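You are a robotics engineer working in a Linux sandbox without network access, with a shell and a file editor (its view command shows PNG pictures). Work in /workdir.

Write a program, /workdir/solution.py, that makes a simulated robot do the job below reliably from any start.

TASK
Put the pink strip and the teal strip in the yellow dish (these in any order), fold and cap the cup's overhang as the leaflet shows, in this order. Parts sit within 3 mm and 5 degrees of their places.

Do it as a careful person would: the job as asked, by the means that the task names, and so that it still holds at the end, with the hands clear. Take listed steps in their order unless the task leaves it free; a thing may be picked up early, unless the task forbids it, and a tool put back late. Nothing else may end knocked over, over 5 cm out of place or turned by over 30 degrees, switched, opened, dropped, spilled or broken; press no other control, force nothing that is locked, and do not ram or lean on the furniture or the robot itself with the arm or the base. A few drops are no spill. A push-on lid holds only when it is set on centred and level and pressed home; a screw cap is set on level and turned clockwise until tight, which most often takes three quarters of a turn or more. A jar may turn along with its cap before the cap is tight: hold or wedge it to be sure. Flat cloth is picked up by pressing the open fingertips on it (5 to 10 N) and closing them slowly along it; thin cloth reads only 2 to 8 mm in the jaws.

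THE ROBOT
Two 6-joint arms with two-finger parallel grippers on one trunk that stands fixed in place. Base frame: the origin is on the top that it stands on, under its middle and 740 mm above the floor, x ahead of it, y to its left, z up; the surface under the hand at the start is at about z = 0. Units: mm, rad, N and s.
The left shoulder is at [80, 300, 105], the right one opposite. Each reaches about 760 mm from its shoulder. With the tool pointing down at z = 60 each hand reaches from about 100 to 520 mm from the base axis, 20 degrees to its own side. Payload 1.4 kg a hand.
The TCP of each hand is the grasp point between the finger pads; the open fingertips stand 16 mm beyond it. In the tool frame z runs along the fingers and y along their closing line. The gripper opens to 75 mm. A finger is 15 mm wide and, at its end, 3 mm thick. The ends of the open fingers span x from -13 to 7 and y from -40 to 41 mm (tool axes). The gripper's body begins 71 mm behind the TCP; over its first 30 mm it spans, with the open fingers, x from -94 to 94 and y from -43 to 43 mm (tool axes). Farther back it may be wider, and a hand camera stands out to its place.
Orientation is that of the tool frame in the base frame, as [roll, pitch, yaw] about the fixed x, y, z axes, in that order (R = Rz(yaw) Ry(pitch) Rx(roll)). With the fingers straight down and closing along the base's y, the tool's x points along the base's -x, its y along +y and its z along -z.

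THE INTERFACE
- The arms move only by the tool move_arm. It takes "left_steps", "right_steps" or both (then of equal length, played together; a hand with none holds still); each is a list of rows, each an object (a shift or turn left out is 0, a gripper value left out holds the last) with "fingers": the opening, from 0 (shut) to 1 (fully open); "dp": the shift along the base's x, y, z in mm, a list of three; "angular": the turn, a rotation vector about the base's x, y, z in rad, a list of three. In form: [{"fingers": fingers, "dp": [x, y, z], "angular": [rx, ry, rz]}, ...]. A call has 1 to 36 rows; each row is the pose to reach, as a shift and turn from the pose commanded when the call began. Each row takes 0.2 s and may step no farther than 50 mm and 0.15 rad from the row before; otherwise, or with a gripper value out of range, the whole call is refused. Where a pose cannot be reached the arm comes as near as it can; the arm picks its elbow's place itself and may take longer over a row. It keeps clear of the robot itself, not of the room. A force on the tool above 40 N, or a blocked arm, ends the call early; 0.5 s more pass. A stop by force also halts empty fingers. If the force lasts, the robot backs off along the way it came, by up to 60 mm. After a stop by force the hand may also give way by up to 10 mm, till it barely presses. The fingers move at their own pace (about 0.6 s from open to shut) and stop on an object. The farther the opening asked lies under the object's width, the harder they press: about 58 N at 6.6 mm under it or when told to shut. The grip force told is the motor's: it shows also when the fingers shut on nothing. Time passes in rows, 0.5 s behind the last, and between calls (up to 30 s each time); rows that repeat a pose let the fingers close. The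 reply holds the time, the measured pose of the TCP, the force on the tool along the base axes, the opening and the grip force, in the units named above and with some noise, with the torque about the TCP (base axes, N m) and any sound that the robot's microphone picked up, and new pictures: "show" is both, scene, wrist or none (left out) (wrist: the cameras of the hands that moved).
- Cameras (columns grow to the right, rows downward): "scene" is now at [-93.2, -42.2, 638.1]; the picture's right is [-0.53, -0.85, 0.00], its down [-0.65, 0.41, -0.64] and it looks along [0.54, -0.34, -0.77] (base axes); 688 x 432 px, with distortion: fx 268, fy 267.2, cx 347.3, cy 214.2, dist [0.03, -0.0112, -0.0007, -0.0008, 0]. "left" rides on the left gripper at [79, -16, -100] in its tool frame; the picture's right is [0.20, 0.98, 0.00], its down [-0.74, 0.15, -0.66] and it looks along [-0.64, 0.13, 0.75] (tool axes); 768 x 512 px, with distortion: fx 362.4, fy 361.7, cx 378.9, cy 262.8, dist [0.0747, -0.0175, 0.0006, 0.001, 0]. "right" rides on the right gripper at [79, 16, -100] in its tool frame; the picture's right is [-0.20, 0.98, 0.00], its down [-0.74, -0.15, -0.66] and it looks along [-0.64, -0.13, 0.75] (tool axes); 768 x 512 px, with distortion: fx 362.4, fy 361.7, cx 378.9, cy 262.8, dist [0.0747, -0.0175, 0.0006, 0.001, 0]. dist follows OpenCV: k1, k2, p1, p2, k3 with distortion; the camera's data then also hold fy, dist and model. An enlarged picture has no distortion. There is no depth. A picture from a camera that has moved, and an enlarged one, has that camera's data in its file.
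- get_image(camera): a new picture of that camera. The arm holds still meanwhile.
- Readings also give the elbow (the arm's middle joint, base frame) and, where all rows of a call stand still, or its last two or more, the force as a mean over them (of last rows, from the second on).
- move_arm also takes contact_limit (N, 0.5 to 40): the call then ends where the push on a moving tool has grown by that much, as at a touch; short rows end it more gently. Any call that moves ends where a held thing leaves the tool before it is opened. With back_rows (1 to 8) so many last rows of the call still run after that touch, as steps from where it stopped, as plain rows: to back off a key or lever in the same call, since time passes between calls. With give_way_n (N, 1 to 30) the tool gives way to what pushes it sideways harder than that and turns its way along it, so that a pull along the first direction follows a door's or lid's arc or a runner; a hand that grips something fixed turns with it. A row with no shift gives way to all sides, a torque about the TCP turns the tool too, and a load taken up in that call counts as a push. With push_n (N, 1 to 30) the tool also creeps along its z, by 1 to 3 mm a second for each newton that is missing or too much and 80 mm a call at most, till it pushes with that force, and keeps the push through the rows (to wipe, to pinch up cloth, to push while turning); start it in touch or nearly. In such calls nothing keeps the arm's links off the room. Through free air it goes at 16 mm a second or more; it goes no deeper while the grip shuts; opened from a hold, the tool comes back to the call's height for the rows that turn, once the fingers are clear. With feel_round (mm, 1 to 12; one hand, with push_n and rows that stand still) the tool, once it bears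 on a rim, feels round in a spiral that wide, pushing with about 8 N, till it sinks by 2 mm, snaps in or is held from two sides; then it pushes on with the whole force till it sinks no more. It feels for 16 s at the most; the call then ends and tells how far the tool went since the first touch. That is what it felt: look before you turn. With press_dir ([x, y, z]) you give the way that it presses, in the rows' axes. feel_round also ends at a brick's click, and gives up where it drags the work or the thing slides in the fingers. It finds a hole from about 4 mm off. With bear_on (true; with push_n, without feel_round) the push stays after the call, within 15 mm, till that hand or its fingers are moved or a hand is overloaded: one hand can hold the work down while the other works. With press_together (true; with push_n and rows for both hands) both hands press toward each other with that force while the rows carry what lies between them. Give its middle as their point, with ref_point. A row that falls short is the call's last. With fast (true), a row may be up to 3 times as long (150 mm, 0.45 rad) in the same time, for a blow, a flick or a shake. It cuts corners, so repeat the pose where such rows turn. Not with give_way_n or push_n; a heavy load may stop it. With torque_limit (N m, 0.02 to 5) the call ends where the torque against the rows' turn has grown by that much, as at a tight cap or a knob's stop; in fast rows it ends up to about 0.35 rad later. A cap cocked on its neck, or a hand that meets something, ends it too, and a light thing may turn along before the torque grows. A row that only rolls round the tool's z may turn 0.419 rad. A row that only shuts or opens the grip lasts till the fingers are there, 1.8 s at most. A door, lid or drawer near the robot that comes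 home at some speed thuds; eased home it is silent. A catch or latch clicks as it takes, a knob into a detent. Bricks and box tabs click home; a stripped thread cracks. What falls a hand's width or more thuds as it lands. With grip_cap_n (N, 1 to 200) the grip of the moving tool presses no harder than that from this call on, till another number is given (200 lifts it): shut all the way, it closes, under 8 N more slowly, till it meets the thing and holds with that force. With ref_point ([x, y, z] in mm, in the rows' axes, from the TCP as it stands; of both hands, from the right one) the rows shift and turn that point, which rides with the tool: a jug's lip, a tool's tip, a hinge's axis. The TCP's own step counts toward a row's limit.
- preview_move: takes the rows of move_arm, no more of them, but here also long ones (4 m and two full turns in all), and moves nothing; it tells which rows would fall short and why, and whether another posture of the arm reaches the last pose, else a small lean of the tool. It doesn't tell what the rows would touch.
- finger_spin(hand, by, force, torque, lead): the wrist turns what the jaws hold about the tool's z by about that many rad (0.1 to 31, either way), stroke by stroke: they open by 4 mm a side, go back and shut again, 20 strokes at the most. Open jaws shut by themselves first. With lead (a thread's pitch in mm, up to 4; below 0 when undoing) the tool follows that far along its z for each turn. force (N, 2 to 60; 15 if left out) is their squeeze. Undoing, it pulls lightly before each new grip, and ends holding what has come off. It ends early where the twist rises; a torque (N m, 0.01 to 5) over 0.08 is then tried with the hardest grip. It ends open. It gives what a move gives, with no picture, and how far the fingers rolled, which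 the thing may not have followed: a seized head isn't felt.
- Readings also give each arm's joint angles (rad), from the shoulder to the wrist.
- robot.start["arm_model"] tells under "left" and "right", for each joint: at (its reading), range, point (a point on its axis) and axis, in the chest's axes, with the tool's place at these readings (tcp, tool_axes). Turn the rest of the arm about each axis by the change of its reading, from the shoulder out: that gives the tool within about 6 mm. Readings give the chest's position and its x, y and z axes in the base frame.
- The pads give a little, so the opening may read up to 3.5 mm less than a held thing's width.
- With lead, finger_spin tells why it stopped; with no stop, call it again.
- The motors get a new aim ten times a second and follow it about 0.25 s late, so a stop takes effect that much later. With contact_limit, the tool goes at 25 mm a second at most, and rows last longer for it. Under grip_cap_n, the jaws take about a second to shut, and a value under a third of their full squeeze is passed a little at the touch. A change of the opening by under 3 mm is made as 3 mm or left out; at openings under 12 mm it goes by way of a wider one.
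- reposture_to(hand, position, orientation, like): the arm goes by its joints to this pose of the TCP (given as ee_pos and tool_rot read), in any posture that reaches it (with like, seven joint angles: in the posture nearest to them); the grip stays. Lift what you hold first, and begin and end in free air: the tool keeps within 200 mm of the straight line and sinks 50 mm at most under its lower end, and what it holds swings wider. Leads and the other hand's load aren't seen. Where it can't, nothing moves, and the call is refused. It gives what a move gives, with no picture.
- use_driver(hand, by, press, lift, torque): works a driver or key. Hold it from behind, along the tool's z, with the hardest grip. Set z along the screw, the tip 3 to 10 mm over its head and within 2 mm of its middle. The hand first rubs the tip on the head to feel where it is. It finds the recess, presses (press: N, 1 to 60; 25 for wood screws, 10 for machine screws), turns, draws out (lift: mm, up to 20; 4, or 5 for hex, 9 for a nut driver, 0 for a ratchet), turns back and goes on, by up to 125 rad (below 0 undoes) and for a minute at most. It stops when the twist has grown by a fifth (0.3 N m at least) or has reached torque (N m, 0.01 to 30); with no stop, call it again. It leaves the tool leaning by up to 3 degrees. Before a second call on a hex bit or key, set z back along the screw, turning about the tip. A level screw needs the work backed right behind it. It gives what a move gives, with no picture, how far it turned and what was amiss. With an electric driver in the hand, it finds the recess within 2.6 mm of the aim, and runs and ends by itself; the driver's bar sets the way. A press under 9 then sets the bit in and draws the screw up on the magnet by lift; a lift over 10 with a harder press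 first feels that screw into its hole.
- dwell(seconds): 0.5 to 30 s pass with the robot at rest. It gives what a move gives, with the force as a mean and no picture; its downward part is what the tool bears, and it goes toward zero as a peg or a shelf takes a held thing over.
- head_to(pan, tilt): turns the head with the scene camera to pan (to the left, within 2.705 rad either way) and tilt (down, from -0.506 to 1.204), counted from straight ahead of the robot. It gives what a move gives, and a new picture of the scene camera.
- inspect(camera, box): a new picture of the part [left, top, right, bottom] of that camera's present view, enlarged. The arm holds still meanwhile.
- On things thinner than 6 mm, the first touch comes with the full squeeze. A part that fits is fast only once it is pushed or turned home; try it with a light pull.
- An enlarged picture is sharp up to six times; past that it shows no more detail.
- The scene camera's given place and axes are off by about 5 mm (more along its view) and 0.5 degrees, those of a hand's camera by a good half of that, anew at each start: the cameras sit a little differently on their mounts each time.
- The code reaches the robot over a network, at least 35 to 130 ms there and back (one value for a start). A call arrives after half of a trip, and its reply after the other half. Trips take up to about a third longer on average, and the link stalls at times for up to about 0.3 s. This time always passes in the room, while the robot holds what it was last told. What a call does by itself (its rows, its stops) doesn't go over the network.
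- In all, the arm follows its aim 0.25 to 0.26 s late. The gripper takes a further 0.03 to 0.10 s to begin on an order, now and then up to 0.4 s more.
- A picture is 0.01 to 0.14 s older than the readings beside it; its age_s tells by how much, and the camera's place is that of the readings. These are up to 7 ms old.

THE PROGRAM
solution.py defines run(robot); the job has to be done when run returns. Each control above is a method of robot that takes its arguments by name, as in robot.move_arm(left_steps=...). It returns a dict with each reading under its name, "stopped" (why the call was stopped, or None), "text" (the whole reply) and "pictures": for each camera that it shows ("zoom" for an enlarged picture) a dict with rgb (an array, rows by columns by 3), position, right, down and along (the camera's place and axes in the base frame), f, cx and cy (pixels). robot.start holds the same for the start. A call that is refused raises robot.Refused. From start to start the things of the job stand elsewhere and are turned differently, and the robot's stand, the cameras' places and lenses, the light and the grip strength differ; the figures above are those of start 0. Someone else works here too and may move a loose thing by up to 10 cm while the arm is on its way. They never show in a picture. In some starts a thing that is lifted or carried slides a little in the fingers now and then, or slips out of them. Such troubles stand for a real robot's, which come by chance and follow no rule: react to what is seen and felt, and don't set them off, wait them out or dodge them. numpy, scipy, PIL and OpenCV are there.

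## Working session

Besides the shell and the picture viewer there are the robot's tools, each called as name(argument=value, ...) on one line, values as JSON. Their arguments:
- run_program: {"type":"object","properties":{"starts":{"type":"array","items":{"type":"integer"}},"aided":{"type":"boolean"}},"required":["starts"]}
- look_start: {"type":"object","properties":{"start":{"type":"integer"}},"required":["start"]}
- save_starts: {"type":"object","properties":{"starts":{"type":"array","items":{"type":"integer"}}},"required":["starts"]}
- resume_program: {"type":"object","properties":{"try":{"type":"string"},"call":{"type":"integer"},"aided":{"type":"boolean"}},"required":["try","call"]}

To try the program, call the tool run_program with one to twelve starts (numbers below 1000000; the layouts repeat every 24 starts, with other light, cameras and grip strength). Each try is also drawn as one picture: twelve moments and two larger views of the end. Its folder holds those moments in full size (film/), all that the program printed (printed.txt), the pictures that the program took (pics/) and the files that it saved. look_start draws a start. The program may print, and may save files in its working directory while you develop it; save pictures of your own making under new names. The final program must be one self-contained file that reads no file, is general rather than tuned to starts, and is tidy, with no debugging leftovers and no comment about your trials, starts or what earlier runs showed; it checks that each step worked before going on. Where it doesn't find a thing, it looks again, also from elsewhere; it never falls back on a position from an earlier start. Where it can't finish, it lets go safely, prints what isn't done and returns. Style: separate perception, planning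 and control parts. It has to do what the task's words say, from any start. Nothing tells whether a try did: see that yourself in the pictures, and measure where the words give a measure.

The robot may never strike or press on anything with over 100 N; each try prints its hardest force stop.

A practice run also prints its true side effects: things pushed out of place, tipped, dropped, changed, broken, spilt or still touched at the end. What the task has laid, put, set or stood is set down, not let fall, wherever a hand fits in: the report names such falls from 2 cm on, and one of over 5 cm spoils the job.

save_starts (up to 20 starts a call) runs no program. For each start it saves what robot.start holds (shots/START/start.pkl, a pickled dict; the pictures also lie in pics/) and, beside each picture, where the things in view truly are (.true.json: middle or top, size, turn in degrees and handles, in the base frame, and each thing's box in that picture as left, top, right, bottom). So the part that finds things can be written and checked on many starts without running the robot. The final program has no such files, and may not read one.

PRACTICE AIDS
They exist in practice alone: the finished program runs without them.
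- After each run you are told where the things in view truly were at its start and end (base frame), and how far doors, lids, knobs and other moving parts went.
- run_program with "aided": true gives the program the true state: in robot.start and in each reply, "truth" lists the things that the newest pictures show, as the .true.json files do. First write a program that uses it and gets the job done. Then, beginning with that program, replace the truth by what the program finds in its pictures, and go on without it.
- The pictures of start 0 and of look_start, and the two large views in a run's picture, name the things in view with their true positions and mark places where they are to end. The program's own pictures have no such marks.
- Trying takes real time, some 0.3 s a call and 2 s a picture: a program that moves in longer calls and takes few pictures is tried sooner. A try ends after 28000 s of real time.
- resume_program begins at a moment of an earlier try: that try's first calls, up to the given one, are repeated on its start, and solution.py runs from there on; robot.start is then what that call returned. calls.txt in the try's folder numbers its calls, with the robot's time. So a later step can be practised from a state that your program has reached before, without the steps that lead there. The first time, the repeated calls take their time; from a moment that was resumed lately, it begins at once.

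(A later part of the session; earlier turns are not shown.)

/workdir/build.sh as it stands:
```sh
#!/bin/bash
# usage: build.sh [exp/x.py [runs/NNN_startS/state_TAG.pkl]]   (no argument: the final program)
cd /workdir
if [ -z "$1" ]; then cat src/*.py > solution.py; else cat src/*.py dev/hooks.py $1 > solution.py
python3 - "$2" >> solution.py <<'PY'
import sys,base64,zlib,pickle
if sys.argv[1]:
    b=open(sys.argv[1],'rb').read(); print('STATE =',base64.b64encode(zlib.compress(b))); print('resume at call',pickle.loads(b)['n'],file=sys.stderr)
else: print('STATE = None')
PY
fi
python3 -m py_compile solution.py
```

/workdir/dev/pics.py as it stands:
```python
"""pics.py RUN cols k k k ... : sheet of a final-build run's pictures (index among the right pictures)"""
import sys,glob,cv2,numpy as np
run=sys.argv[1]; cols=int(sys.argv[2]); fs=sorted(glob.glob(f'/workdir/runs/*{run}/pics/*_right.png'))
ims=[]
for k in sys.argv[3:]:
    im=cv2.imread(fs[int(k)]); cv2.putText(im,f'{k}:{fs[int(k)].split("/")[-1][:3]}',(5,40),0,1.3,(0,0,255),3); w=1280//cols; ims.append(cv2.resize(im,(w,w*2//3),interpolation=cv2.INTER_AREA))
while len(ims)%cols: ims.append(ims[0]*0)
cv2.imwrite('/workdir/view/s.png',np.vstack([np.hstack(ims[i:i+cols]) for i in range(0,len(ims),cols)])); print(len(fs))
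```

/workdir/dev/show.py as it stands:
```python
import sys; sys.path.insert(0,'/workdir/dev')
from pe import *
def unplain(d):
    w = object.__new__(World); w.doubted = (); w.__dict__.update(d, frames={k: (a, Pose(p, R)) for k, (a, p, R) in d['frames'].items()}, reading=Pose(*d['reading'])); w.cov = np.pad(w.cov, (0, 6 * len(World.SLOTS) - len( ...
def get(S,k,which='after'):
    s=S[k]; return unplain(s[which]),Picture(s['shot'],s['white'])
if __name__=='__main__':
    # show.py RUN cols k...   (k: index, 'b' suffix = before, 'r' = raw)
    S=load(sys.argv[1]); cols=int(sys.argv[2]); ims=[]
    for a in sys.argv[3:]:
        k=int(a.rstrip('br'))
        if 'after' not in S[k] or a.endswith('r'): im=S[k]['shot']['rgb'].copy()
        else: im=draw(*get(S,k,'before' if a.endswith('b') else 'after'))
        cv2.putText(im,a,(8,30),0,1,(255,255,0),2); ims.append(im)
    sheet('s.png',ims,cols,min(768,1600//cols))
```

View /workdir/view/s.png

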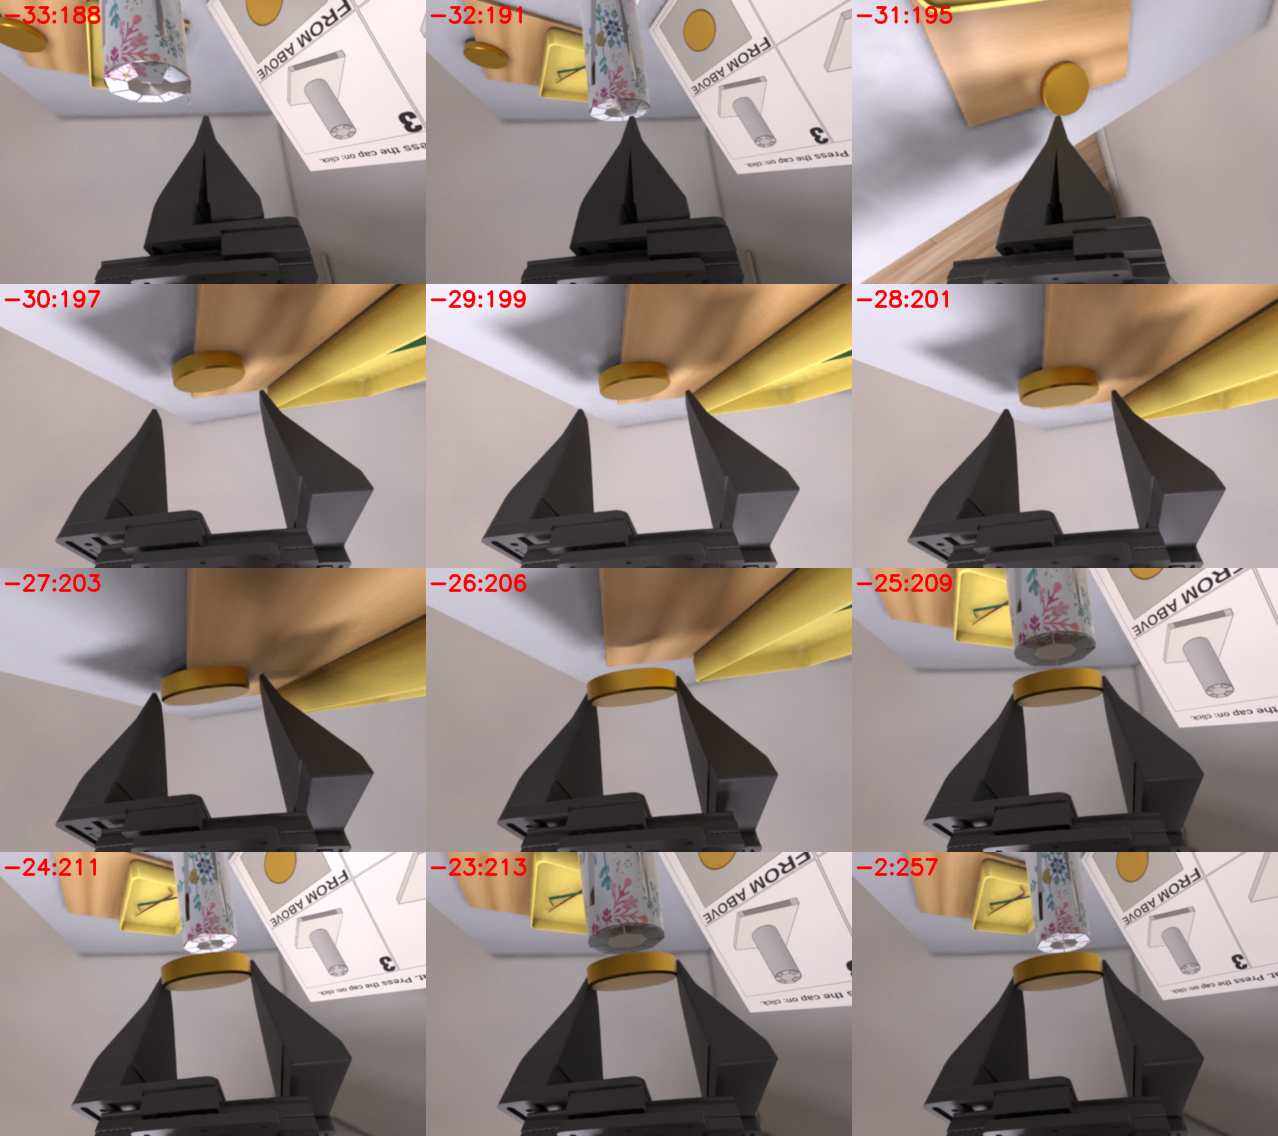

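```bash
cd /workdir && cat src/f_find.py
```

```text
# ================================================================ perception: finding and following things

TABLE_LOW, TABLE_HIGH = np.array([120.0, -390.0]), np.array([900.0, 20.0])  # where things are looked for
STANDS_AT = {"peg": 0.0, "rest": 0.0, "dish": BOARD_TOP, "cap": BOARD_TOP, "board": 0.0}
FIRST_SPREAD = {"peg": spread((60, 60, 0.1), 0.05), "cap": spread((60, 60, 2.5), (8, 8, 0)),
                **dict.fromkeys(("rest", "dish", "board"), spread((60, 60, 0.1), (0.05, 0.05, 20)))}
SLIDE_SPREAD = {"cup": spread(2.5, 3), "cap": spread((1.5, 1.5, 3), (5, 5, 0)),
                **dict.fromkeys(STRIPS, spread((3, 0.3, 3), (2, 10, 2)))}
PRINT_SHAPE, PRINT_STEP, PATCH = (320, 170), 0.5, 28  # the cup's print is kept as a map with 0.5 mm a cell


def white_of(shot, camera):
    """The camera's colour cast, from the grey table top."""
    picture = Picture(shot, np.ones(3))
    spots = corners(np.arange(150, 650, 8), np.arange(-360, -100, 8), (0,))
    pixels = picture.pixels(camera.inv()(spots))
    colours = picture.colours_at(pixels[picture.holds(picture.frame, pixels)])
    colours = colours[(colours.min(axis=1) > 60) & (colours.min(axis=1) > 0.7 * colours.max(axis=1))]
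    return np.median(colours / colours.mean(axis=1, keepdims=True), axis=0) if len(colours) > 50 else np.ones(3)


def grown(mask, radius):
    return cv2.dilate(mask.astype(np.uint8), cv2.getStructuringElement(cv2.MORPH_ELLIPSE, (2 * radius + 1,) * 2)) > 0


def open_view(world, picture, name, margin=8):
    """The pixels in which nothing known stands in front of a thing."""
    def depth(thing):
        if "tool" in world.chain(thing):
            return 0
        return np.inf if thing == "board" else np.linalg.norm(np.vstack(world.seen_from_camera(thing)).mean(axis=0))

    region = picture.frame & ~picture.silhouette(world.seen_from_camera("tool"), margin)
    for other in world.things():
        if other not in world.chain(name) and (name in world.chain(other) or depth(other) < depth(name)):
            region &= ~picture.silhouette(world.seen_from_camera(other), 2 if other in STRIPS else 4)
    return region


def agreement(world, picture, name):
    """How much of a thing's expected outline is in view, and how well edges and colour bear it out."""
    pieces, region, mask = world.seen_from_camera(name), open_view(world, picture, name), picture.mask(name)
    shape = picture.silhouette(pieces)
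    rim = grown(shape, 1) & ~shape
    border = grown(~mask, 2) & (grown(mask, 3) | grown(picture.edges, 1))
    whole = cv2.arcLength(cv2.convexHull(picture.pixels(np.vstack(pieces)).astype(np.float32)), True)
    shown = (rim & region).sum() / max(min(whole, 2500), rim.sum(), 1)
    outlined = (rim & region & border).sum() / max((rim & region).sum(), 1)
    coloured = (shape & region & grown(mask, 1)).sum() / max((shape & region).sum(), 1)
    return shown, min(outlined, coloured * (3 if name == "cap" else 1.3))


def fitted_outlines(world, picture, outlines, widest, noise=0.75, start=None):
    """The belief that brings things' outlines onto the given pixels."""
    outlines = {name: pixels[::1 + len(pixels) // 300] for name, pixels in outlines.items() if len(pixels) > 3}

    def misfit(belief):
        misfits = [belief.outline_misfit(picture, name, pixels) for name, pixels in outlines.items()]
        return [np.concatenate(part) for part in zip(*misfits)]

    return world.fitted(misfit, widest, noise, 25 * len(outlines), start) if outlines else world


def followed(world, picture, names, widest=40):
    """The belief after fitting things to the outlines of their colours, near where they are expected."""
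    if names == ["cap"]:
        return cap_followed(world, picture)
    fit = world
    for reach in (widest, 8):
        outlines = {}
        for name in names:
            near = open_view(fit, picture, name) & picture.silhouette(fit.seen_from_camera(name), reach)
            outlines[name] = picture.outline(picture.mask(name), near)
        fit = fitted_outlines(world, picture, outlines, reach, start=fit)
    return fit


def cap_scores(picture, view, shifts, gold, edges):
    """How well the cap, shifted along and tipped about its axes, lays its rims on edges and its wall on its colour."""
    eye = view.inv().p
    ahead, side = np.arctan2(eye[1], eye[0]), np.arccos(CAP_RADIUS / max(np.hypot(*eye[:2]), CAP_RADIUS))
    arcs = (-side, side, 15), (-0.8, 0.8, 9), (-side, side, 2), (side, 2 * np.pi - side, 15)
    near, front, ends, far = (np.array([heading(ahead + angle) for angle in np.linspace(*arc)]) for arc in arcs)
    turns = Rotation.from_rotvec(np.c_[shifts[:, 3:], np.zeros(len(shifts))]).as_matrix()

    def mean_of(image, directions, radius, *heights):
        points = np.vstack([radius * directions + height * UP for height in heights])
        pixels = picture.pixels(view(points @ turns.transpose(0, 2, 1) + shifts[:, None, :3]))
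        return map_coordinates(image, [pixels[..., 1], pixels[..., 0]], order=1).mean(axis=1)

    steepness = turns[:, :, 2] @ unit(eye - CAP_HEIGHT * UP)  # bare metal loses its colour where it is seen at a graze
    rims = (mean_of(edges, near, 29.85, 0, 0, 10.5) * 1.5 + mean_of(edges, near, 28.4, CAP_HEIGHT) / 2
            + mean_of(edges, ends, 29.85, 1, 4, 7, 10) + mean_of(edges, far, 28.6, CAP_HEIGHT))
    inside = (mean_of(gold, front, 29.85, 2, 5, 8)
              + np.clip((steepness - 0.37) * 10, -1, 1) * mean_of(gold, far, 18, CAP_HEIGHT) / 2)
    outside = mean_of(gold, near, 32, -2) + mean_of(gold, ends, 32.5, 3, 8) + mean_of(gold, far, 32, CAP_HEIGHT + 2)
    return rims + inside - outside / 2


def cap_followed(world, picture):
    """The belief after trying the cap in many likely poses, and then fitting it to the edges round the best."""
    pose, region = world.pose("cap"), open_view(world, picture, "cap", 2)
    slopes = world.slopes("cap", pose([[0, 0, 0]] * 3 + [[0, 1, 0], [-1, 0, 0]]), pose.R.T[[0, 1, 2, 2, 2]])
    slopes[3:] -= slopes[2]
    firmness = np.linalg.inv(slopes @ world.cov @ slopes.T + 1e-6 * np.eye(5))
    shift, cov = np.zeros(5), 2.5 * np.linalg.inv(firmness + np.diag(spread(8, 10)[:5] ** -2))
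    gold, edges = (picture.mask("cap") - 0.5) * region, (np.tanh(picture.contrast / 0.35) - 0.2) * region
    random = np.random.default_rng(0)
    for blur in (4, 3, 2.2, 1.6, 1.2, 0.9, 0.7, 0.7):
        shifts = random.multivariate_normal(shift, cov, 1200)
        blurred = [cv2.GaussianBlur(image, (0, 0), blur) for image in (gold, edges)]
        scores = cap_scores(picture, world.view_of("cap"), shifts, *blurred)
        best = shifts[np.argsort(0.01 * ((shifts @ firmness) * shifts).sum(axis=1) - scores)[:60]]
        shift, cov = best.mean(axis=0), 1.8 * np.cov(best.T)
    fit = world.corrected(world.cov @ slopes.T @ firmness @ shift)
    for _ in range(2):
        outline = picture.outline(picture.silhouette(fit.seen_from_camera("cap")), open_view(fit, picture, "cap", 3))
        fit = fitted_outlines(world, picture, {"cap": outline}, 4, 0.6, fit)
    return fit


def with_fingertips(world, picture):
    """The belief after finding the dark fingertips, which tell how the camera sits on the hand."""
    view = world.view_of("tool")
    tips = [view(corners((-22, 14), (y - 12, y + 12), (-2, 24))) for y in (-world.opening / 2, world.opening / 2)]
    region, value = picture.silhouette(tips), picture.hsv[..., 2]
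    dark = value < np.sqrt(np.prod(np.percentile(value[region], (10, 75))))
    return fitted_outlines(world, picture, {"tool": picture.outline(dark, region)}, 20, 0.5)


def on_level(picture, camera, pixels, height):
    """Where pixels' rays meet a level plane."""
    rays = picture.rays(pixels) @ camera.R.T
    return camera.p + rays * (height - camera.p[2]) / np.minimum(rays[..., 2:], -1e-3)


def patches(mask):
    """The largest connected patches of a mask."""
    _, labels, stats, _ = cv2.connectedComponentsWithStats(mask.astype(np.uint8))
    areas = stats[1:, cv2.CC_STAT_AREA]
    return [labels == k + 1 for k in np.argsort(-areas)[:5] if areas[k] > 25]


def rest_by_strips(world, picture):
    """Where the rest may stand, going by the strips on its cup: the teal one lies left of the pink one."""
    strips = [on_level(picture, world.pose("camera"), np.argwhere(patch)[:, ::-1], 75)[:, :2]
              for name in STRIPS for patch in patches(picture.mask(name))[:1]]
    if len(strips) < 2:
        return []
    pink, teal = (strip.mean(axis=0) for strip in strips)
    x, y = np.linalg.eigh(sum(np.cov(strip.T) for strip in strips))[1][:, 1]
    side = np.sign((teal - pink) @ [-y, x])
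    middle = Pose([*(pink + teal) / 2, 0], axis_turn(2, np.arctan2(side * y, side * x) - 0.04))
    return [middle * Pose((along, 0, 0)) for along in (0, -15, 15, -30, 30, -45)]


def searched(world, picture, name):
    """Poses at which a thing's shape covers a patch of its colour, the best first."""
    camera, riders = world.pose("camera"), world.riders(name)
    beneath = () if name == "board" else ("rest", "dish", "board")
    others = [other for other in world.things() if other not in (name, *riders, *beneath)]
    hidden = picture.silhouette(sum((world.seen_from_camera(other) for other in others + ["tool"]), []), 4)
    region = (picture.frame & ~hidden)[::2, ::2]
    mask = picture.mask(name)[::2, ::2] & region
    turns = FIRST_SPREAD[name][5] > 10 * DEG

    def pose_of(x, y, yaw):
        return Pose((x, y, STANDS_AT[name]), axis_turn(2, yaw))

    def overlap(place, patch):
        view = camera.inv() * pose_of(*place)
        shape = picture.silhouette([view(piece) for piece in PIECES[name]], scale=0.5) & region
        wanted = patch | mask & shape
        if name == "rest" and "cup" in riders:
            shape &= ~picture.silhouette([(view * CUP_ON_REST)(PIECES["cup"][0])], scale=0.5)
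        return (shape & wanted).sum() / max((shape | wanted).sum(), 1)

    def climb(place, patch):
        best = overlap(place, patch)
        for size in (24, 12, 6, 3):
            moves = np.diag([size, size, size / 100])[:3 if turns else 2]
            for _ in range(8):
                neighbours = place + np.vstack([moves, -moves])
                scores = [overlap(neighbour, patch) for neighbour in neighbours]
                if max(scores) <= best:
                    break
                best, place = max(scores), neighbours[np.argmax(scores)]
        return best, pose_of(*place[:2], (place[2] + np.pi / 2) % np.pi - np.pi / 2)

    found = []
    for patch in patches(mask):
        spot = on_level(picture, camera, 2 * np.argwhere(patch).mean(axis=0)[::-1], STANDS_AT[name] + MIDDLES[name][2])
        if on_table(spot) and unit(camera.p - spot)[2] > 0.2:
            found += [climb(np.r_[spot[:2], yaw], patch) for yaw in (degrees(-60, 60, 40) if turns else [0.0])]
    return [pose for score, pose in sorted(found, key=lambda pair: -pair[0]) if score > 0.55]


def on_table(point):
    return np.all(point[:2] > TABLE_LOW) and np.all(point[:2] < TABLE_HIGH)


def found_anew(world, picture, name, best):
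    """The belief after finding a thing anywhere in the picture; None unless it shows and agrees better than best."""
    first = name not in world.frames
    strips = [strip for strip in STRIPS if name == "rest" and (first or strip in world.riders(name))]
    poses = rest_by_strips(world, picture) if len(strips) == 2 else []
    if not (first and strips):
        poses += searched(world, picture, name)
    if name == "rest" and not first:  # the board is of the same wood
        poses = [pose for pose in poses if pose.gap(world.pose(name))[0] < 160]
    found = None
    for pose in poses[:3 + 3 * len(strips)]:
        fit = world.copy()
        fit.place(name, None, pose, FIRST_SPREAD[name])
        if first and strips:
            fit.place("cup", "rest", CUP_ON_REST, spread((0.3, 0.3, 1.5), (0.2, 0.2, 3)))
            for strip in strips:
                fit.place(strip, "cup", STRIP_SHAPES[strip].on_cup, spread(0.5, 0.7))
        fit = followed(fit, picture, [*strips, name], 30 if strips else 14)
        shown, shares = np.transpose([agreement(fit, picture, member) for member in (*strips, name)])
        whole = shown[-1] > (0.3 if name in ("rest", "board") else 0.55) and (not first or np.all(shown[:-1] > 0.5))
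        if shown[-1] > 0.25 and on_table(fit.pose(name).p) and shares[-1] > best and np.all(shares[shown > 0.5] > 0.7):
            best, found = shares[-1] + 0.01, fit if whole else None
    return found


def cup_surface(rows, columns):
    """Points on the cup's side, from their places in its unrolled print."""
    angle = (np.asarray(columns) - PRINT_SHAPE[1] / 2) * PRINT_STEP / CUP_RADIUS
    along = (rows - PRINT_SHAPE[0] / 2) * PRINT_STEP
    return np.stack([CUP_RADIUS * np.cos(angle), CUP_RADIUS * np.sin(angle), along], axis=-1)


def unrolled(world, picture):
    """The pattern on the cup's side, laid flat, and where the picture shows it well."""
    view, surface = world.view_of("cup"), cup_surface(*np.indices(PRINT_SHAPE))
    points = view(surface)
    facing = -(unit(points) * ((surface * [1, 1, 0]) @ view.R.T)).sum(axis=-1) / CUP_RADIUS
    pixels = picture.pixels(points)
    shown = (facing > 0.3) & (points[..., 2] < 450 * facing) & picture.holds(open_view(world, picture, "cup"), pixels)
    weight = shown[..., None] * np.ones(3, np.float32)
    shades = cv2.GaussianBlur(np.log(picture.colours_at(pixels) + 12), (0, 0), 1)
    ground = cv2.GaussianBlur(shades * weight, (0, 0), 7) / (cv2.GaussianBlur(weight, (0, 0), 7) + 1e-4)
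    return np.clip(shades - ground, -0.4, 0.3) * weight, shown


def peak_of(scores):
    """Where a row of scores is highest, to a part of a step."""
    k = int(np.clip(np.argmax(scores), 1, len(scores) - 2))
    a, b, c = scores[k - 1:k + 2]
    return k + np.clip((c - a) / max(4 * b - 2 * a - 2 * c, 1e-9), -1, 1)


def print_marks(world, picture, reach):
    """Marks of the cup's remembered print, the pixels at which they show, and how many were in view."""
    (pattern, known), (current, shown) = world.cup_print, unrolled(world, picture)
    current = np.pad(current, ((reach, reach), (reach, reach), (0, 0)))
    places, shifts, tried = [], [], 0
    for row, column in itertools.product(range(0, PRINT_SHAPE[0] - PATCH, 16), range(0, PRINT_SHAPE[1] - PATCH, 14)):
        patch = np.s_[row:row + PATCH, column:column + PATCH]
        if known[patch].mean() > 0.75 and shown[patch].mean() > 0.9 and pattern[patch].std() > 0.06:
            tried += 1
            window = current[row:row + PATCH + 2 * reach, column:column + PATCH + 2 * reach]
            scores = cv2.matchTemplate(window, pattern[patch], cv2.TM_CCOEFF_NORMED)
            if scores.max() > 0.6:
                places.append(np.array([row, column]) + (PATCH - 1) / 2)
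                shifts.append([peak_of(scores.max(axis=1)) - reach, peak_of(scores.max(axis=0)) - reach])
    places, shifts = np.reshape(places, (-1, 2)), np.reshape(shifts, (-1, 2))
    view = world.view_of("cup")
    return cup_surface(*places.T), picture.pixels(view(cup_surface(*(places + shifts).T))), tried


def cup_sides(world, picture):
    """Points on the cup's two straight edges, found within a few pixels of where they are expected."""
    view, region = world.view_of("cup"), open_view(world, picture, "cup")
    eye, steps, found = view.inv().p, np.arange(-4.5, 4.6, 0.5), []
    for side, z in itertools.product((-1, 1), np.arange(-78, 70, 13)):
        angle = np.arctan2(eye[1], eye[0]) + side * np.arccos(CUP_RADIUS / max(np.hypot(*eye[:2]), CUP_RADIUS))
        line = picture.pixels(view(CUP_RADIUS * heading(angle) + np.outer(z + np.arange(0, 13, 0.5), UP)))
        if picture.holds(region, line).all():
            across = unit(line[-1] - line[0])[::-1] * [1, -1]
            colours = picture.colours_at(line[:, None] + steps[:, None] * across)
            strength = np.linalg.norm(np.median(colours[:, 3:] - colours[:, :-3], axis=0), axis=1)
            if strength.max() > 7 and 0 < strength.argmax() < len(strength) - 1:
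                found.append(line.mean(axis=0) + (steps[0] + 0.5 * (peak_of(strength) + 1.5)) * across)
    return np.reshape(found, (-1, 2))


def with_cup(world, picture):
    """The belief after fitting the cup to its print and its sides, how many marks were in view and how many agree."""
    tried = agreeing = 0
    if world.cup_print is not None:
        fit = world
        for reach in (36, 16, 5):
            marks, pixels, tried = print_marks(fit, picture, reach)
            if len(marks) < 5:
                return world, tried, 0
            fit = world.fitted(lambda belief: belief.mark_misfit(picture, "cup", marks, pixels), 90, 1.2, 25, fit)
        agreeing = (np.abs(fit.mark_misfit(picture, "cup", marks, pixels)[0]).reshape(-1, 2).max(axis=1) < 2.5).sum()
        if agreeing < max(5, 0.3 * tried):
            return world, tried, 0
        world = fit
    return fitted_outlines(world, picture, {"cup": cup_sides(world, picture)}, 5, 0.6), tried, agreeing


def remember_print(world, picture, afresh=False):
    """Add what the picture shows of the cup's print to what is known of it, or put it in its stead."""
    pattern, shown = unrolled(world, picture)
    if not afresh:
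        old, known = world.cup_print
        pattern, shown = np.where(known[..., None], old, pattern), shown | known
    if shown.mean() > 0.15:
        world.cup_print = pattern, shown


def lies_in_dish(world, picture, name):
    """Whether a strip's tint shows within the dish's rim."""
    rim = world.view_of("dish")(rounded_rectangle(DISH_HALF - 6, 13, DISH_RIM))
    hues = picture.hsv[picture.silhouette([rim]) & open_view(world, picture, "dish") & (picture.hsv[..., 1] > 0.25), 0]
    first, last = TINTS[name]
    return len(hues) > 0 and ((hues - np.median(hues) - first) % 360 < last - first).sum() > 15


def tracked(world, picture, name):
    """The belief after fitting a thing near where it is expected. If that goes badly, it may have slid or moved."""
    fit, held = followed(world, picture, [name]), name in world.riders("tool")
    shown, share = agreement(fit, picture, name)
    strained = world.surprise(fit, name) > (4 if held else 3)
    if (share < 0.85 or strained) and (held or name in STANDS_AT and shown > 0.3):
        loose = world.copy()
        loose.loosen(name, SLIDE_SPREAD[name] if held or world.frames[name][0] else FIRST_SPREAD[name] / 3)
        loose = followed(loose, picture, [name])
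        if agreement(loose, picture, name)[1] > (share - 0.02 if strained else max(share + 0.08, 0.85)):
            return loose
    return fit


def thing_observed(world, picture, name, wanted):
    """The belief after looking for a thing by its colour, and whether it showed: None if it was not expected in view.

    It is searched in the whole picture if it is unknown or missing, or if it is wanted and fits poorly.
    """
    fit, showed, share = world, None, 0
    if name in world.frames and agreement(world, picture, name)[0] > (0.35 if name == "dish" else 0.15):
        near = tracked(world, picture, name)
        shown, share = agreement(near, picture, name)
        if share > 0.65:
            fit, showed = near, True
        elif shown > (0.22 if name == "rest" else 0.4):
            showed = False
    good = 0.85 if name == "rest" else 0.72  # the rest's long sides also agree when it is shifted along them
    sought = wanted and share < good or showed is False or name not in world.frames
    if sought and name in STANDS_AT and name not in world.riders("tool"):
        anew = found_anew(world, picture, name, good)
        if anew is not None:
            return anew, True
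    return fit, showed


def cup_observed(world, picture, wanted):
    """The belief after looking for the cup by its print, and whether it showed: None if it was not expected in view.

    Where it is wanted and missing from its peg's place, it is tried wherever the two may have been moved.
    """
    if "cup" not in world.frames:
        return world, None
    if "cup" in world.riders("tool"):
        world.loosen("cup", SLIDE_SPREAD["cup"])
    fit, tried, agreeing = with_cup(world, picture)
    if wanted and not agreeing and "cup" in world.riders("peg"):
        for shift in corners(np.arange(-100, 101, 25), np.arange(-100, 101, 25), (0,)):
            moved = world.copy()
            moved.place("peg", None, world.pose("peg").shifted(shift), spread((12, 12, 0.1), (0.05, 0.05, 10)))
            moved, _, count = with_cup(moved, picture)
            if count > max(agreeing, 9):
                fit, agreeing = moved, count
    if agreeing:
        remember_print(fit, picture)
    return fit, True if agreeing else False if tried > 12 else None


def observed(world, picture, wanted=None):
    """The belief after a picture, the things that it showed, and those that were not where expected.

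    The cup's print is the surest guide, so it goes first, and once more at the end if it fails. The wanted thing
    is next, and the peg is always wanted, as it stands tall in the arm's way.
    """
    showed = {}
    world, showed["cup"] = cup_observed(world, picture, False)
    for name in (wanted, "peg", "dish", "rest", "cap", *STRIPS):
        if name is not None and name not in showed:
            world, showed[name] = thing_observed(world, picture, name, name in (wanted, "peg"))
    if not showed["cup"]:
        world, showed["cup"] = cup_observed(world, picture, wanted == "cup")
    return world, {name for name in showed if showed[name]}, {name for name in showed if showed[name] is False}
```

```bash
cd /workdir && cp solution.py exp/solution_060.py && cat exp/all.py | head -80 && cat dev/st.py && ./build.sh exp/all.py
```

```text
@guarded
def run(robot):
    job = begin(robot, STATE); first = globals().get('FIRST', 0)
    steps = [job.survey, *[lambda n=n: job.move(n, job.pick_strip, job.put_strip) for n in STRIPS], lambda: job.move("cup", job.pick_cup, job.put_cup), job.fold_tabs, lambda: job.move("cap", job.pick_cap, job.put_cap)]
    try:
        for s in steps[first:]: s()
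    finally: job.withdraw()
    say('DONE'); print('done')
import sys; sys.path.insert(0,'/workdir/dev')
from show import *
def state(pattern):
    f=sorted(glob.glob('/workdir/runs/'+pattern))[-1]; return unplain(pickle.load(open(f,'rb'))['world'])
def I(v): return np.round(v).astype(int)
def why(sp,q,allow,m):
    keep=sp.solids; bad=[]
    for nm in sorted(set(n for n,_ in keep)):
        sp.solids=[x for x in keep if x[0]==nm]
        if sp.clearance(q,allow)<m: bad.append('%s %.0f'%(nm,sp.clearance(q,allow)))
    sp.solids=keep; return bad
```

run_program(starts=[530350,375558])

```text
start 530350: the program ran to its end; ended at 359 s after 155 calls; force stops 0; side effects: none; picture: runs/062_start530350/film.png
truly, at the start (base frame, mm): pink strip middle [228.0, -192.0, 84.0], turned -20.0 degrees; dish top [724.0, -127.0, 12.0], turned -13.0 degrees; teal strip middle [243.0, -164.0, 82.0], turned 173.0 degrees; purple cup peg middle [483.0, -107.0, 91.0], turned -4.0 degrees; slim cup middle [229.0, -179.0, 50.0], turned -104.0 degrees; gold foot cap middle [698.0, -280.0, 14.0], turned 135.0 degrees; leaflet middle [409.0, 116.0, 133.0], turned -9.0 degrees; wooden cup rest middle [234.0, -180.0, 23.0], turned -14.0 degrees; small pine board middle [714.0, -172.0, 4.0], turned -13.0 degrees; yellow dish middle [724.0, -127.0, 23.0], turned -13.0 degrees
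truly, at the end (base frame, mm): pink strip middle [722.0, -145.0, 15.0], turned -42.0 degrees; dish top [724.0, -127.0, 12.0], turned -13.0 degrees; teal strip middle [704.0, -123.0, 26.0], turned 121.0 degrees; purple cup peg middle [483.0, -107.0, 91.0], turned -4.0 degrees; slim cup middle [483.0, -107.0, 113.0], turned -71.0 degrees; gold foot cap middle [483.0, -107.0, 195.0], turned 157.0 degrees; leaflet middle [409.0, 116.0, 133.0], turned -9.0 degrees; wooden cup rest middle [234.0, -180.0, 23.0], turned -14.0 degrees
truly, parts that move: fourth vinyl tab turns from 90 (shut) to 0 (open) degrees: -4 at the start, -4 to 90 on the way, 90 at the end; fifth vinyl tab turns from 90 (shut) to 0 (open) degrees: -4 at the start, -4 to 90 on the way, 90 at the end; third vinyl tab turns from 90 (shut) to 0 (open) degrees: -4 at the start, -4 to 90 on the way, 90 at the end; sixth vinyl tab turns from 90 (shut) to 0 (open) degrees: -4 at the start, -4 to 90 on the way, 89.9 at the end; seventh vinyl tab turns from 90 (shut) to 0 (open) degrees: -4 at the start, -4 to 90 on the way, 90 at the end; second vinyl tab turns from 90 (shut) to 0 (open) degrees: -4 at the start, -4 to 90 on the way, 90 at the end; eighth vinyl tab turns from 90 (shut) to 0 (open) degrees: -4 at the start, -4 to 90 on the way, 90 at the end; first vinyl tab turns from 90 (shut) to 0 (open) degrees: -4 at the start, -4 to 90 on the way, 90 at the end
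done

start 375558: the program ran to its end; ended at 358 s after 155 calls; force stops 0; side effects: none; picture: runs/062_start375558/film.png
truly, at the start (base frame, mm): pink strip middle [226.0, -161.0, 84.0], turned -17.0 degrees; teal strip middle [239.0, -132.0, 82.0], turned 176.0 degrees; purple cup peg middle [490.0, -149.0, 91.0], turned -178.0 degrees; slim cup middle [226.0, -148.0, 50.0], turned -101.0 degrees; gold foot cap middle [640.0, -290.0, 14.0], turned -32.0 degrees; sixth vinyl tab middle [308.0, -187.0, 60.0], turned to -4.0 degrees (shut 90.0, open 0.0); fifth vinyl tab middle [310.0, -174.0, 73.0], turned to -4.0 degrees (shut 90.0, open 0.0); fourth vinyl tab middle [314.0, -155.0, 73.0], turned to -4.0 degrees (shut 90.0, open 0.0); wooden cup rest middle [231.0, -149.0, 23.0], turned -11.0 degrees; leaflet middle [537.0, 171.0, 133.0], turned -19.0 degrees; small pine board middle [703.0, -176.0, 4.0], turned 4.0 degrees; yellow dish middle [700.0, -131.0, 23.0], turned 4.0 degrees
truly, at the end (base frame, mm): pink strip middle [709.0, -132.0, 15.0], turned -31.0 degrees; dish top [700.0, -131.0, 12.0], turned 4.0 degrees; teal strip middle [687.0, -136.0, 26.0], turned 42.0 degrees; purple cup peg middle [485.0, -61.0, 91.0], turned -175.0 degrees; slim cup middle [485.0, -60.0, 113.0], turned -63.0 degrees; gold foot cap middle [485.0, -60.0, 195.0], turned -2.0 degrees; leaflet middle [537.0, 171.0, 133.0], turned -19.0 degrees; wooden cup rest middle [231.0, -148.0, 23.0], turned -11.0 degrees; yellow dish middle [700.0, -131.0, 23.0], turned 4.0 degrees
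truly, parts that move: sixth vinyl tab turns from 90 (shut) to 0 (open) degrees: -4 at the start, -4 to 90 on the way, 89.9 at the end; fifth vinyl tab turns from 90 (shut) to 0 (open) degrees: -4 at the start, -4 to 90 on the way, 89.9 at the end; fourth vinyl tab turns from 90 (shut) to 0 (open) degrees: -4 at the start, -4 to 90 on the way, 89.8 at the end; third vinyl tab turns from 90 (shut) to 0 (open) degrees: -4 at the start, -4 to 90 on the way, 90 at the end; seventh vinyl tab turns from 90 (shut) to 0 (open) degrees: -4 at the start, -4 to 90 on the way, 90 at the end; second vinyl tab turns from 90 (shut) to 0 (open) degrees: -4 at the start, -4 to 90 on the way, 90 at the end; eighth vinyl tab turns from 90 (shut) to 0 (open) degrees: -4 at the start, -4 to 90 on the way, 90 at the end; first vinyl tab turns from 90 (shut) to 0 (open) degrees: -4 at the start, -4 to 90 on the way, 90 at the end
done
```

```bash
cd /workdir && ls runs/062_start530350 | head -30 && tail -75 runs/062_start530350/log.txt | cut -c1-220
```

```text
calls.txt
film
film.png
log.txt
pics
printed.txt
shots.pkl
solution.py
state_fold_tabs__96.pkl
state_pick_cap_cap_121.pkl
state_pick_cup_cup_68.pkl
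state_pick_strip_pink_9.pkl
state_pick_strip_teal_39.pkl
state_put_cap_cap_135.pkl
state_put_cup_cup_86.pkl
state_put_strip_pink_26.pkl
state_put_strip_teal_55.pkl
      #104 t247 r5 p [504.8 -82.8 236. ] w 0.0/36 F [-7. -4. -5.] off [2.3 0.9 1.4] dq [  1  -3   5 -11   2  -4]
    pic 40 #105 dish(3.0,0.4) cap(3.7,0.2) 
      #106 t253 r26 p [ 490.3 -101.3  233.9] w 0.0/36 F [-3. -0. -2.] off [ 1.5 -0.1  1. ] dq [  0  -7  12 -14   3  -2] | heard: click
 > fold_tab 5.105088062083414
      #107 t255 r5 p [451.7 -87.2 230.7] w 0.0/36 F [3. 2. 2.] off [ 1.9  0.5 -2.4] dq [  0  -2  11 -13   1  -3]
    pic 41 #108 dish(2.7,0.5) cap(2.5,0.5) cup(2.8,0.8) 
      #109 t262 r25 p [464.8 -98.8 233.3] w 0.0/36 F [-3. -1. -3.] off [0.9 0.9 0.6] dq [  2  -5   8 -11   2  -3] | heard: click
 > fold_tab 1.1780972450961724
      #110 t263 r6 p [ 479.3 -147.8  231.7] w 0.0/36 F [ 0. -0. -1.] off [ 1.1  0.5 -0.9] dq [ 3 -2  6 -7  6 -3]
    pic 42 #111 dish(2.5,0.4) cap(2.3,0.4) cup(1.5,0.5) 
      #112 t270 r25 p [ 479.  -127.3  232.6] w 0.0/35 F [-3. -2. -3.] off [ 1.6 -0.2  0.1] dq [  1  -8  16 -18   3  -6] | heard: click
 > fold_tab 2.748893571891069
      #113 t271 r5 p [ 516.5 -108.1  234.7] w 0.0/35 F [-3. -2. -3.] off [1.1 1.3 0.5] dq [  3  -6  12 -14   4  -4]
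    pic 43 #114 dish(3.7,0.3) cap(3.4,0.4) 
      #115 t278 r26 p [ 493.5 -110.3  233. ] w 0.0/36 F [ 3. -0.  1.] off [ 1.  -0.   0.1] dq [  1  -6  11 -12   2  -4] | heard: click
 > fold_tab 4.319689898685966
      #116 t279 r5 p [477.3 -73.9 235.2] w 0.0/35 F [-3. -2. -2.] off [ 1.6 -0.1  1.2] dq [ -1  -4   7 -10  -1  -6]
    pic 44 #117 cap(1.6,0.4) cup(2.2,0.3) 
      #118 t286 r25 p [478.  -94.7 232.6] w 0.0/36 F [-3. -1. -2.] off [2.4 0.1 0.6] dq [  0  -4   8 -13   2  -2] | heard: click
 > fold_tab 5.8904862254808625
      #119 t287 r5 p [ 439.  -112.8  231.2] w 0.0/36 F [3. 2. 2.] off [ 0.1  0.2 -0.4] dq [ 2 -4  8 -8  4 -2]
    pic 45 #120 dish(2.2,0.3) cap(2.9,0.4) cup(2.9,0.4) 
      #121 t294 r25 p [ 460.2 -109.6  233. ] w 0.0/36 F [-3. -1. -3.] off [1.2 0.1 0.1] dq [  1  -6  12 -14   3  -3] | heard: click
> move cap
CHECKPOINT pick_cap_cap_121 121
 > pick_cap cap
  > examine cap 240
   > go
      #122 t301 r31 p [ 642.  -252.6  118. ] w 0.0/36 F [10. -0.  2.] off [ 2.   0.2 -0.4] dq [  2  14 -28  17   7  -4]
    pic 46 #123 cap(0.8,0.1) 
  > take cap 72.0 25
   > reach cap 72.0
    > go 72.0
      #124 t307 r25 p [ 665.  -280.6   57.9] w 71.7/0 F [ 5. -0.  2.] off [ 1.7 -0.4  1. ] dq [ 1 -1  3 -8  5 -4]
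    pic 47 #125 cap(3.2,0.5) 
      #126 t309 r2 p [ 664.5 -280.9   55.7] w 71.7/0 F [ 2. -0.  1.] off [ 2.1 -1.1  1.8] dq [  0  -4   8 -14   4  -2]
    pic 48 #127 cap(0.6,0.1) 
      #128 t311 r5 p [ 679.8 -279.9   40.7] w 71.7/0 F [-5. -1. -1.] off [ 2.2 -0.9  2.9] dq [  1  -4   5 -10   5  -1]
    pic 49 #129 cap(1.7,0.2) 
      #130 t313 r5 p [ 689.9 -278.7   25.6] w 71.7/0 F [-5. -1. -1.] off [-0.2 -0.8  1.6] dq [  0 -11  21 -18   2  -3]
      #131 t314 r2 p [ 692.1 -278.5   26.6] w 71.7/0 F [-5. -1. -1.] off [ 0.6 -0.3  1.8] dq [  1  -7  14 -13   3  -5]
    pic 50 #132 cap(2.0,0.3) 
      #133 t317 r4 p [ 692.1 -278.5   25. ] w 58.8/24 F [ 0. -0.  0.] off [ 0.6 -0.3  0.2] dq [  1  -7  17 -17   3  -5]
      #134 t318 r6 p [ 697.4 -279.    61.4] w 58.8/24 F [6. 1. 1.] off [ 2.3 -1.4 -0.7] dq [ 0  5 -6 -2  6 -3]
    pic 51 #135 cap(0.2,0.3) 
CHECKPOINT put_cap_cap_135 135
 > put_cap cap
  > go
      #136 t326 r23 p [ 481.3 -111.4  228.2] w 58.8/24 F [5. 2. 3.] off [ 2.2 -1.5 -0.7] dq [ -2  -5  12 -15   2  -5]
    pic 52 #137 dish(4.9,0.4) cap(0.1,0.1) cup(5.2,0.4) 
      #138 t328 r4 p [ 476.  -108.7  220.5] w 58.8/24 F [3. 1. 1.] off [ 1.5 -1.7 -0.8] dq [-1 -2  7 -8  4 -6]
      #139 t329 r2 p [ 476.6 -108.6  220.1] w 58.8/24 F [-2. -1. -2.] off [ 1.  -1.1 -1.5] dq [  0  -4  11 -12   3  -6]
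      #140 t330 r2 p [ 477.2 -108.7  221.7] w 58.8/24 F [-1. -1. -1.] off [ 1.  -1.  -0.3] dq [  0  -5  11 -12   3  -6]
    pic 53 #141 dish(2.1,0.1) cap(0.0,0.1) cup(2.1,0.1) 
      #142 t332 r3 p [ 476.3 -108.4  218.3] w 58.8/24 F [-5. -3. -4.] off [ 1.7 -0.2  0.5] dq [ 1 -1  3 -7  3 -6]
      #143 t333 r2 p [ 475.8 -108.7  217.2] w 58.8/24 F [-5. -2. -4.] off [ 0.6 -0.1 -0.2] dq [ 2 -3  7 -8  4 -6]
      #144 t334 r2 p [ 477.2 -109.   217.2] w 58.8/24 F [-3. -1. -2.] off [ 1.5 -0.2 -0.2] dq [ 1 -1  4 -7  5 -6]
    pic 54 #145 dish(1.7,0.1) cap(0.0,0.0) cup(1.6,0.1) 
      #146 t337 r7 p [ 478.6 -109.4  211.8] w 58.8/24 F [2. 1. 6.] off [ 4.2 -0.5  4.7] dq [ -1  -4   3 -15   4  -9]
      #147 t339 r4 p [ 478.9 -109.2  211.8] w 74.8/0 F [2. 1. 1.] off [ 4.5 -0.3  4.7] dq [  0  -5   5 -17   4  -9]
  > back_off 50
      #148 t341 r6 p [ 447.8 -123.2  244.5] w 74.8/0 F [3. 1. 1.] off [ 2.6 -0.  -1.8] dq [  0  -1   9 -13   3  -6]
  > press_cap
   > go 0
      #149 t344 r12 p [ 482.  -107.3  249.4] w 0.0/38 F [-3. -1. -4.] off [ 1.4  0.1 -1. ] dq [  1 -12  25 -21   2  -5]
    pic 55 #150 dish(3.5,0.4) cap(7.1,1.0) 
      #151 t347 r11 p [ 481.8 -109.4  219.3] w 0.0/38 F [3. 2. 4.] off [2.1 0.4 0.9] dq [  0  -6  10 -14   2  -2]
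      #152 t354 r28 p [ 481.6 -110.4  218.5] w 0.0/37 F [-2. -0. -3.] off [ 1.  -0.6 -0.3] dq [ -1  -5  10 -10   1  -3] | heard: snap
      #153 t355 r4 p [ 483.  -109.6  245.1] w 0.0/37 F [-6. -4. -6.] off [2.1 0.1 1. ] dq [ 0 -1  2 -7  1 -3]
> withdraw
 > go
      #154 t359 r19 p [ 366.4 -174.2  323.9] w 0.0/37 F [-2.  0. -1.] off [ 0.8 -1.1  0.2] dq [ 2  2 -8  4 10 -3]
    pic 56 #155 cap(2.5,0.2) rest(2.5,0.1) 
DONE
END {}
```

```bash
cd /workdir && python dev/pics.py 061_start530350 6 $(seq 26 61) && cat dev/show.py | head -60
```

```text
92
import sys; sys.path.insert(0,'/workdir/dev')
from pe import *
def unplain(d):
    w = object.__new__(World); w.doubted = (); w.__dict__.update(d, frames={k: (a, Pose(p, R)) for k, (a, p, R) in d['frames'].items()}, reading=Pose(*d['reading'])); w.cov = np.pad(w.cov, (0, 6 * len(World.SLOTS) - len(w.cov))); return w
def get(S,k,which='after'):
    s=S[k]; return unplain(s[which]),Picture(s['shot'],s['white'])
if __name__=='__main__':
    # show.py RUN cols k...   (k: index, 'b' suffix = before, 'r' = raw)
    S=load(sys.argv[1]); cols=int(sys.argv[2]); ims=[]
    for a in sys.argv[3:]:
        k=int(a.rstrip('br'))
        if 'after' not in S[k] or a.endswith('r'): im=S[k]['shot']['rgb'].copy()
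        else: im=draw(*get(S,k,'before' if a.endswith('b') else 'after'))
        cv2.putText(im,a,(8,30),0,1,(255,255,0),2); ims.append(im)
    sheet('s.png',ims,cols,min(768,1600//cols))
```

View /workdir/view/s.png

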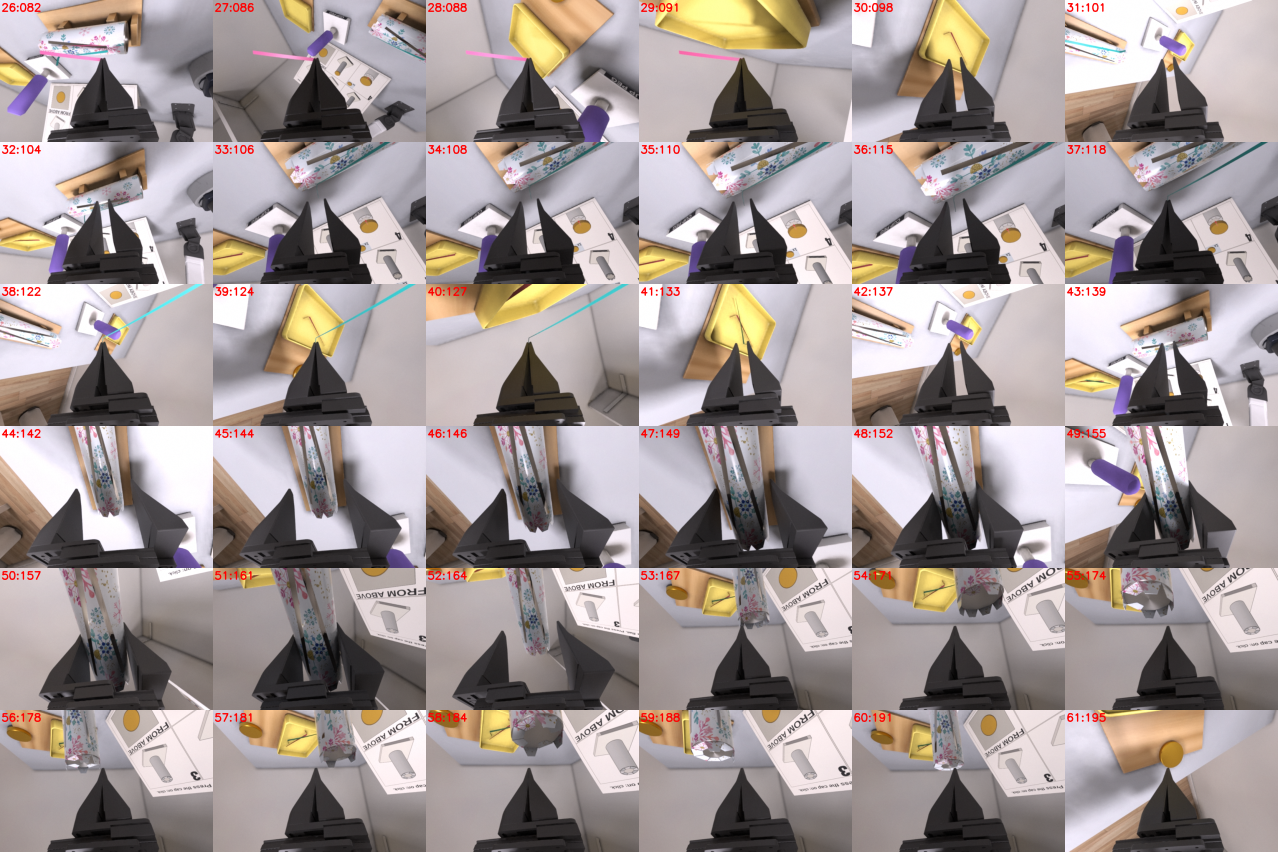

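```bash
cd /workdir && python dev/pics.py 061_start530350 6 $(seq 0 27) && sed -n '1,72p' runs/061_start530350/calls.txt | awk '{printf "%s:%s:%s ", $1,$2,substr($4,1,1)}'
```

```text
92
1:2.2:m 2:3.6:m 3:5.0:m 4:5.0:g 5:7.6:m 6:11.5:m 7:11.5:g 8:17.4:m 9:17.4:g 10:19.6:m 11:23.9:m 12:23.9:g 13:32.5:m 14:32.6:g 15:36.4:m 16:36.5:g 17:38.3:m 18:38.4:g 19:40.7:m 20:40.8:g 21:42.8:m 22:42.9:g 23:44.9:m 24:47.3:m 25:53.4:m 26:53.4:g 27:61.8:m 28:61.9:g 29:66.7:m 30:66.8:g 31:68.5:m 32:68.5:g 33:70.8:m 34:73.2:m 35:79.3:m 36:79.3:g 37:88.0:m 38:88.0:g 39:93.1:m 40:93.2:g 41:94.9:m 42:94.9:g 43:97.2:m 44:97.2:g 45:99.6:m 46:100.5:m 47:100.6:g 48:103.0:m 49:105.5:m 50:111.6:m 51:111.6:g 52:120.3:m 53:120.4:g 54:125.8:m 55:125.8:g 56:127.9:m 57:127.9:g 58:130.6:m 59:130.6:g 60:133.0:m 61:133.1:g 62:135.6:m 63:137.2:m 64:137.2:g 65:140.8:m 66:146.0:m 67:146.1:g 68:151.5:m 69:151.5:g 70:161.4:m 71:161.5:g 72:163.0:m 
```

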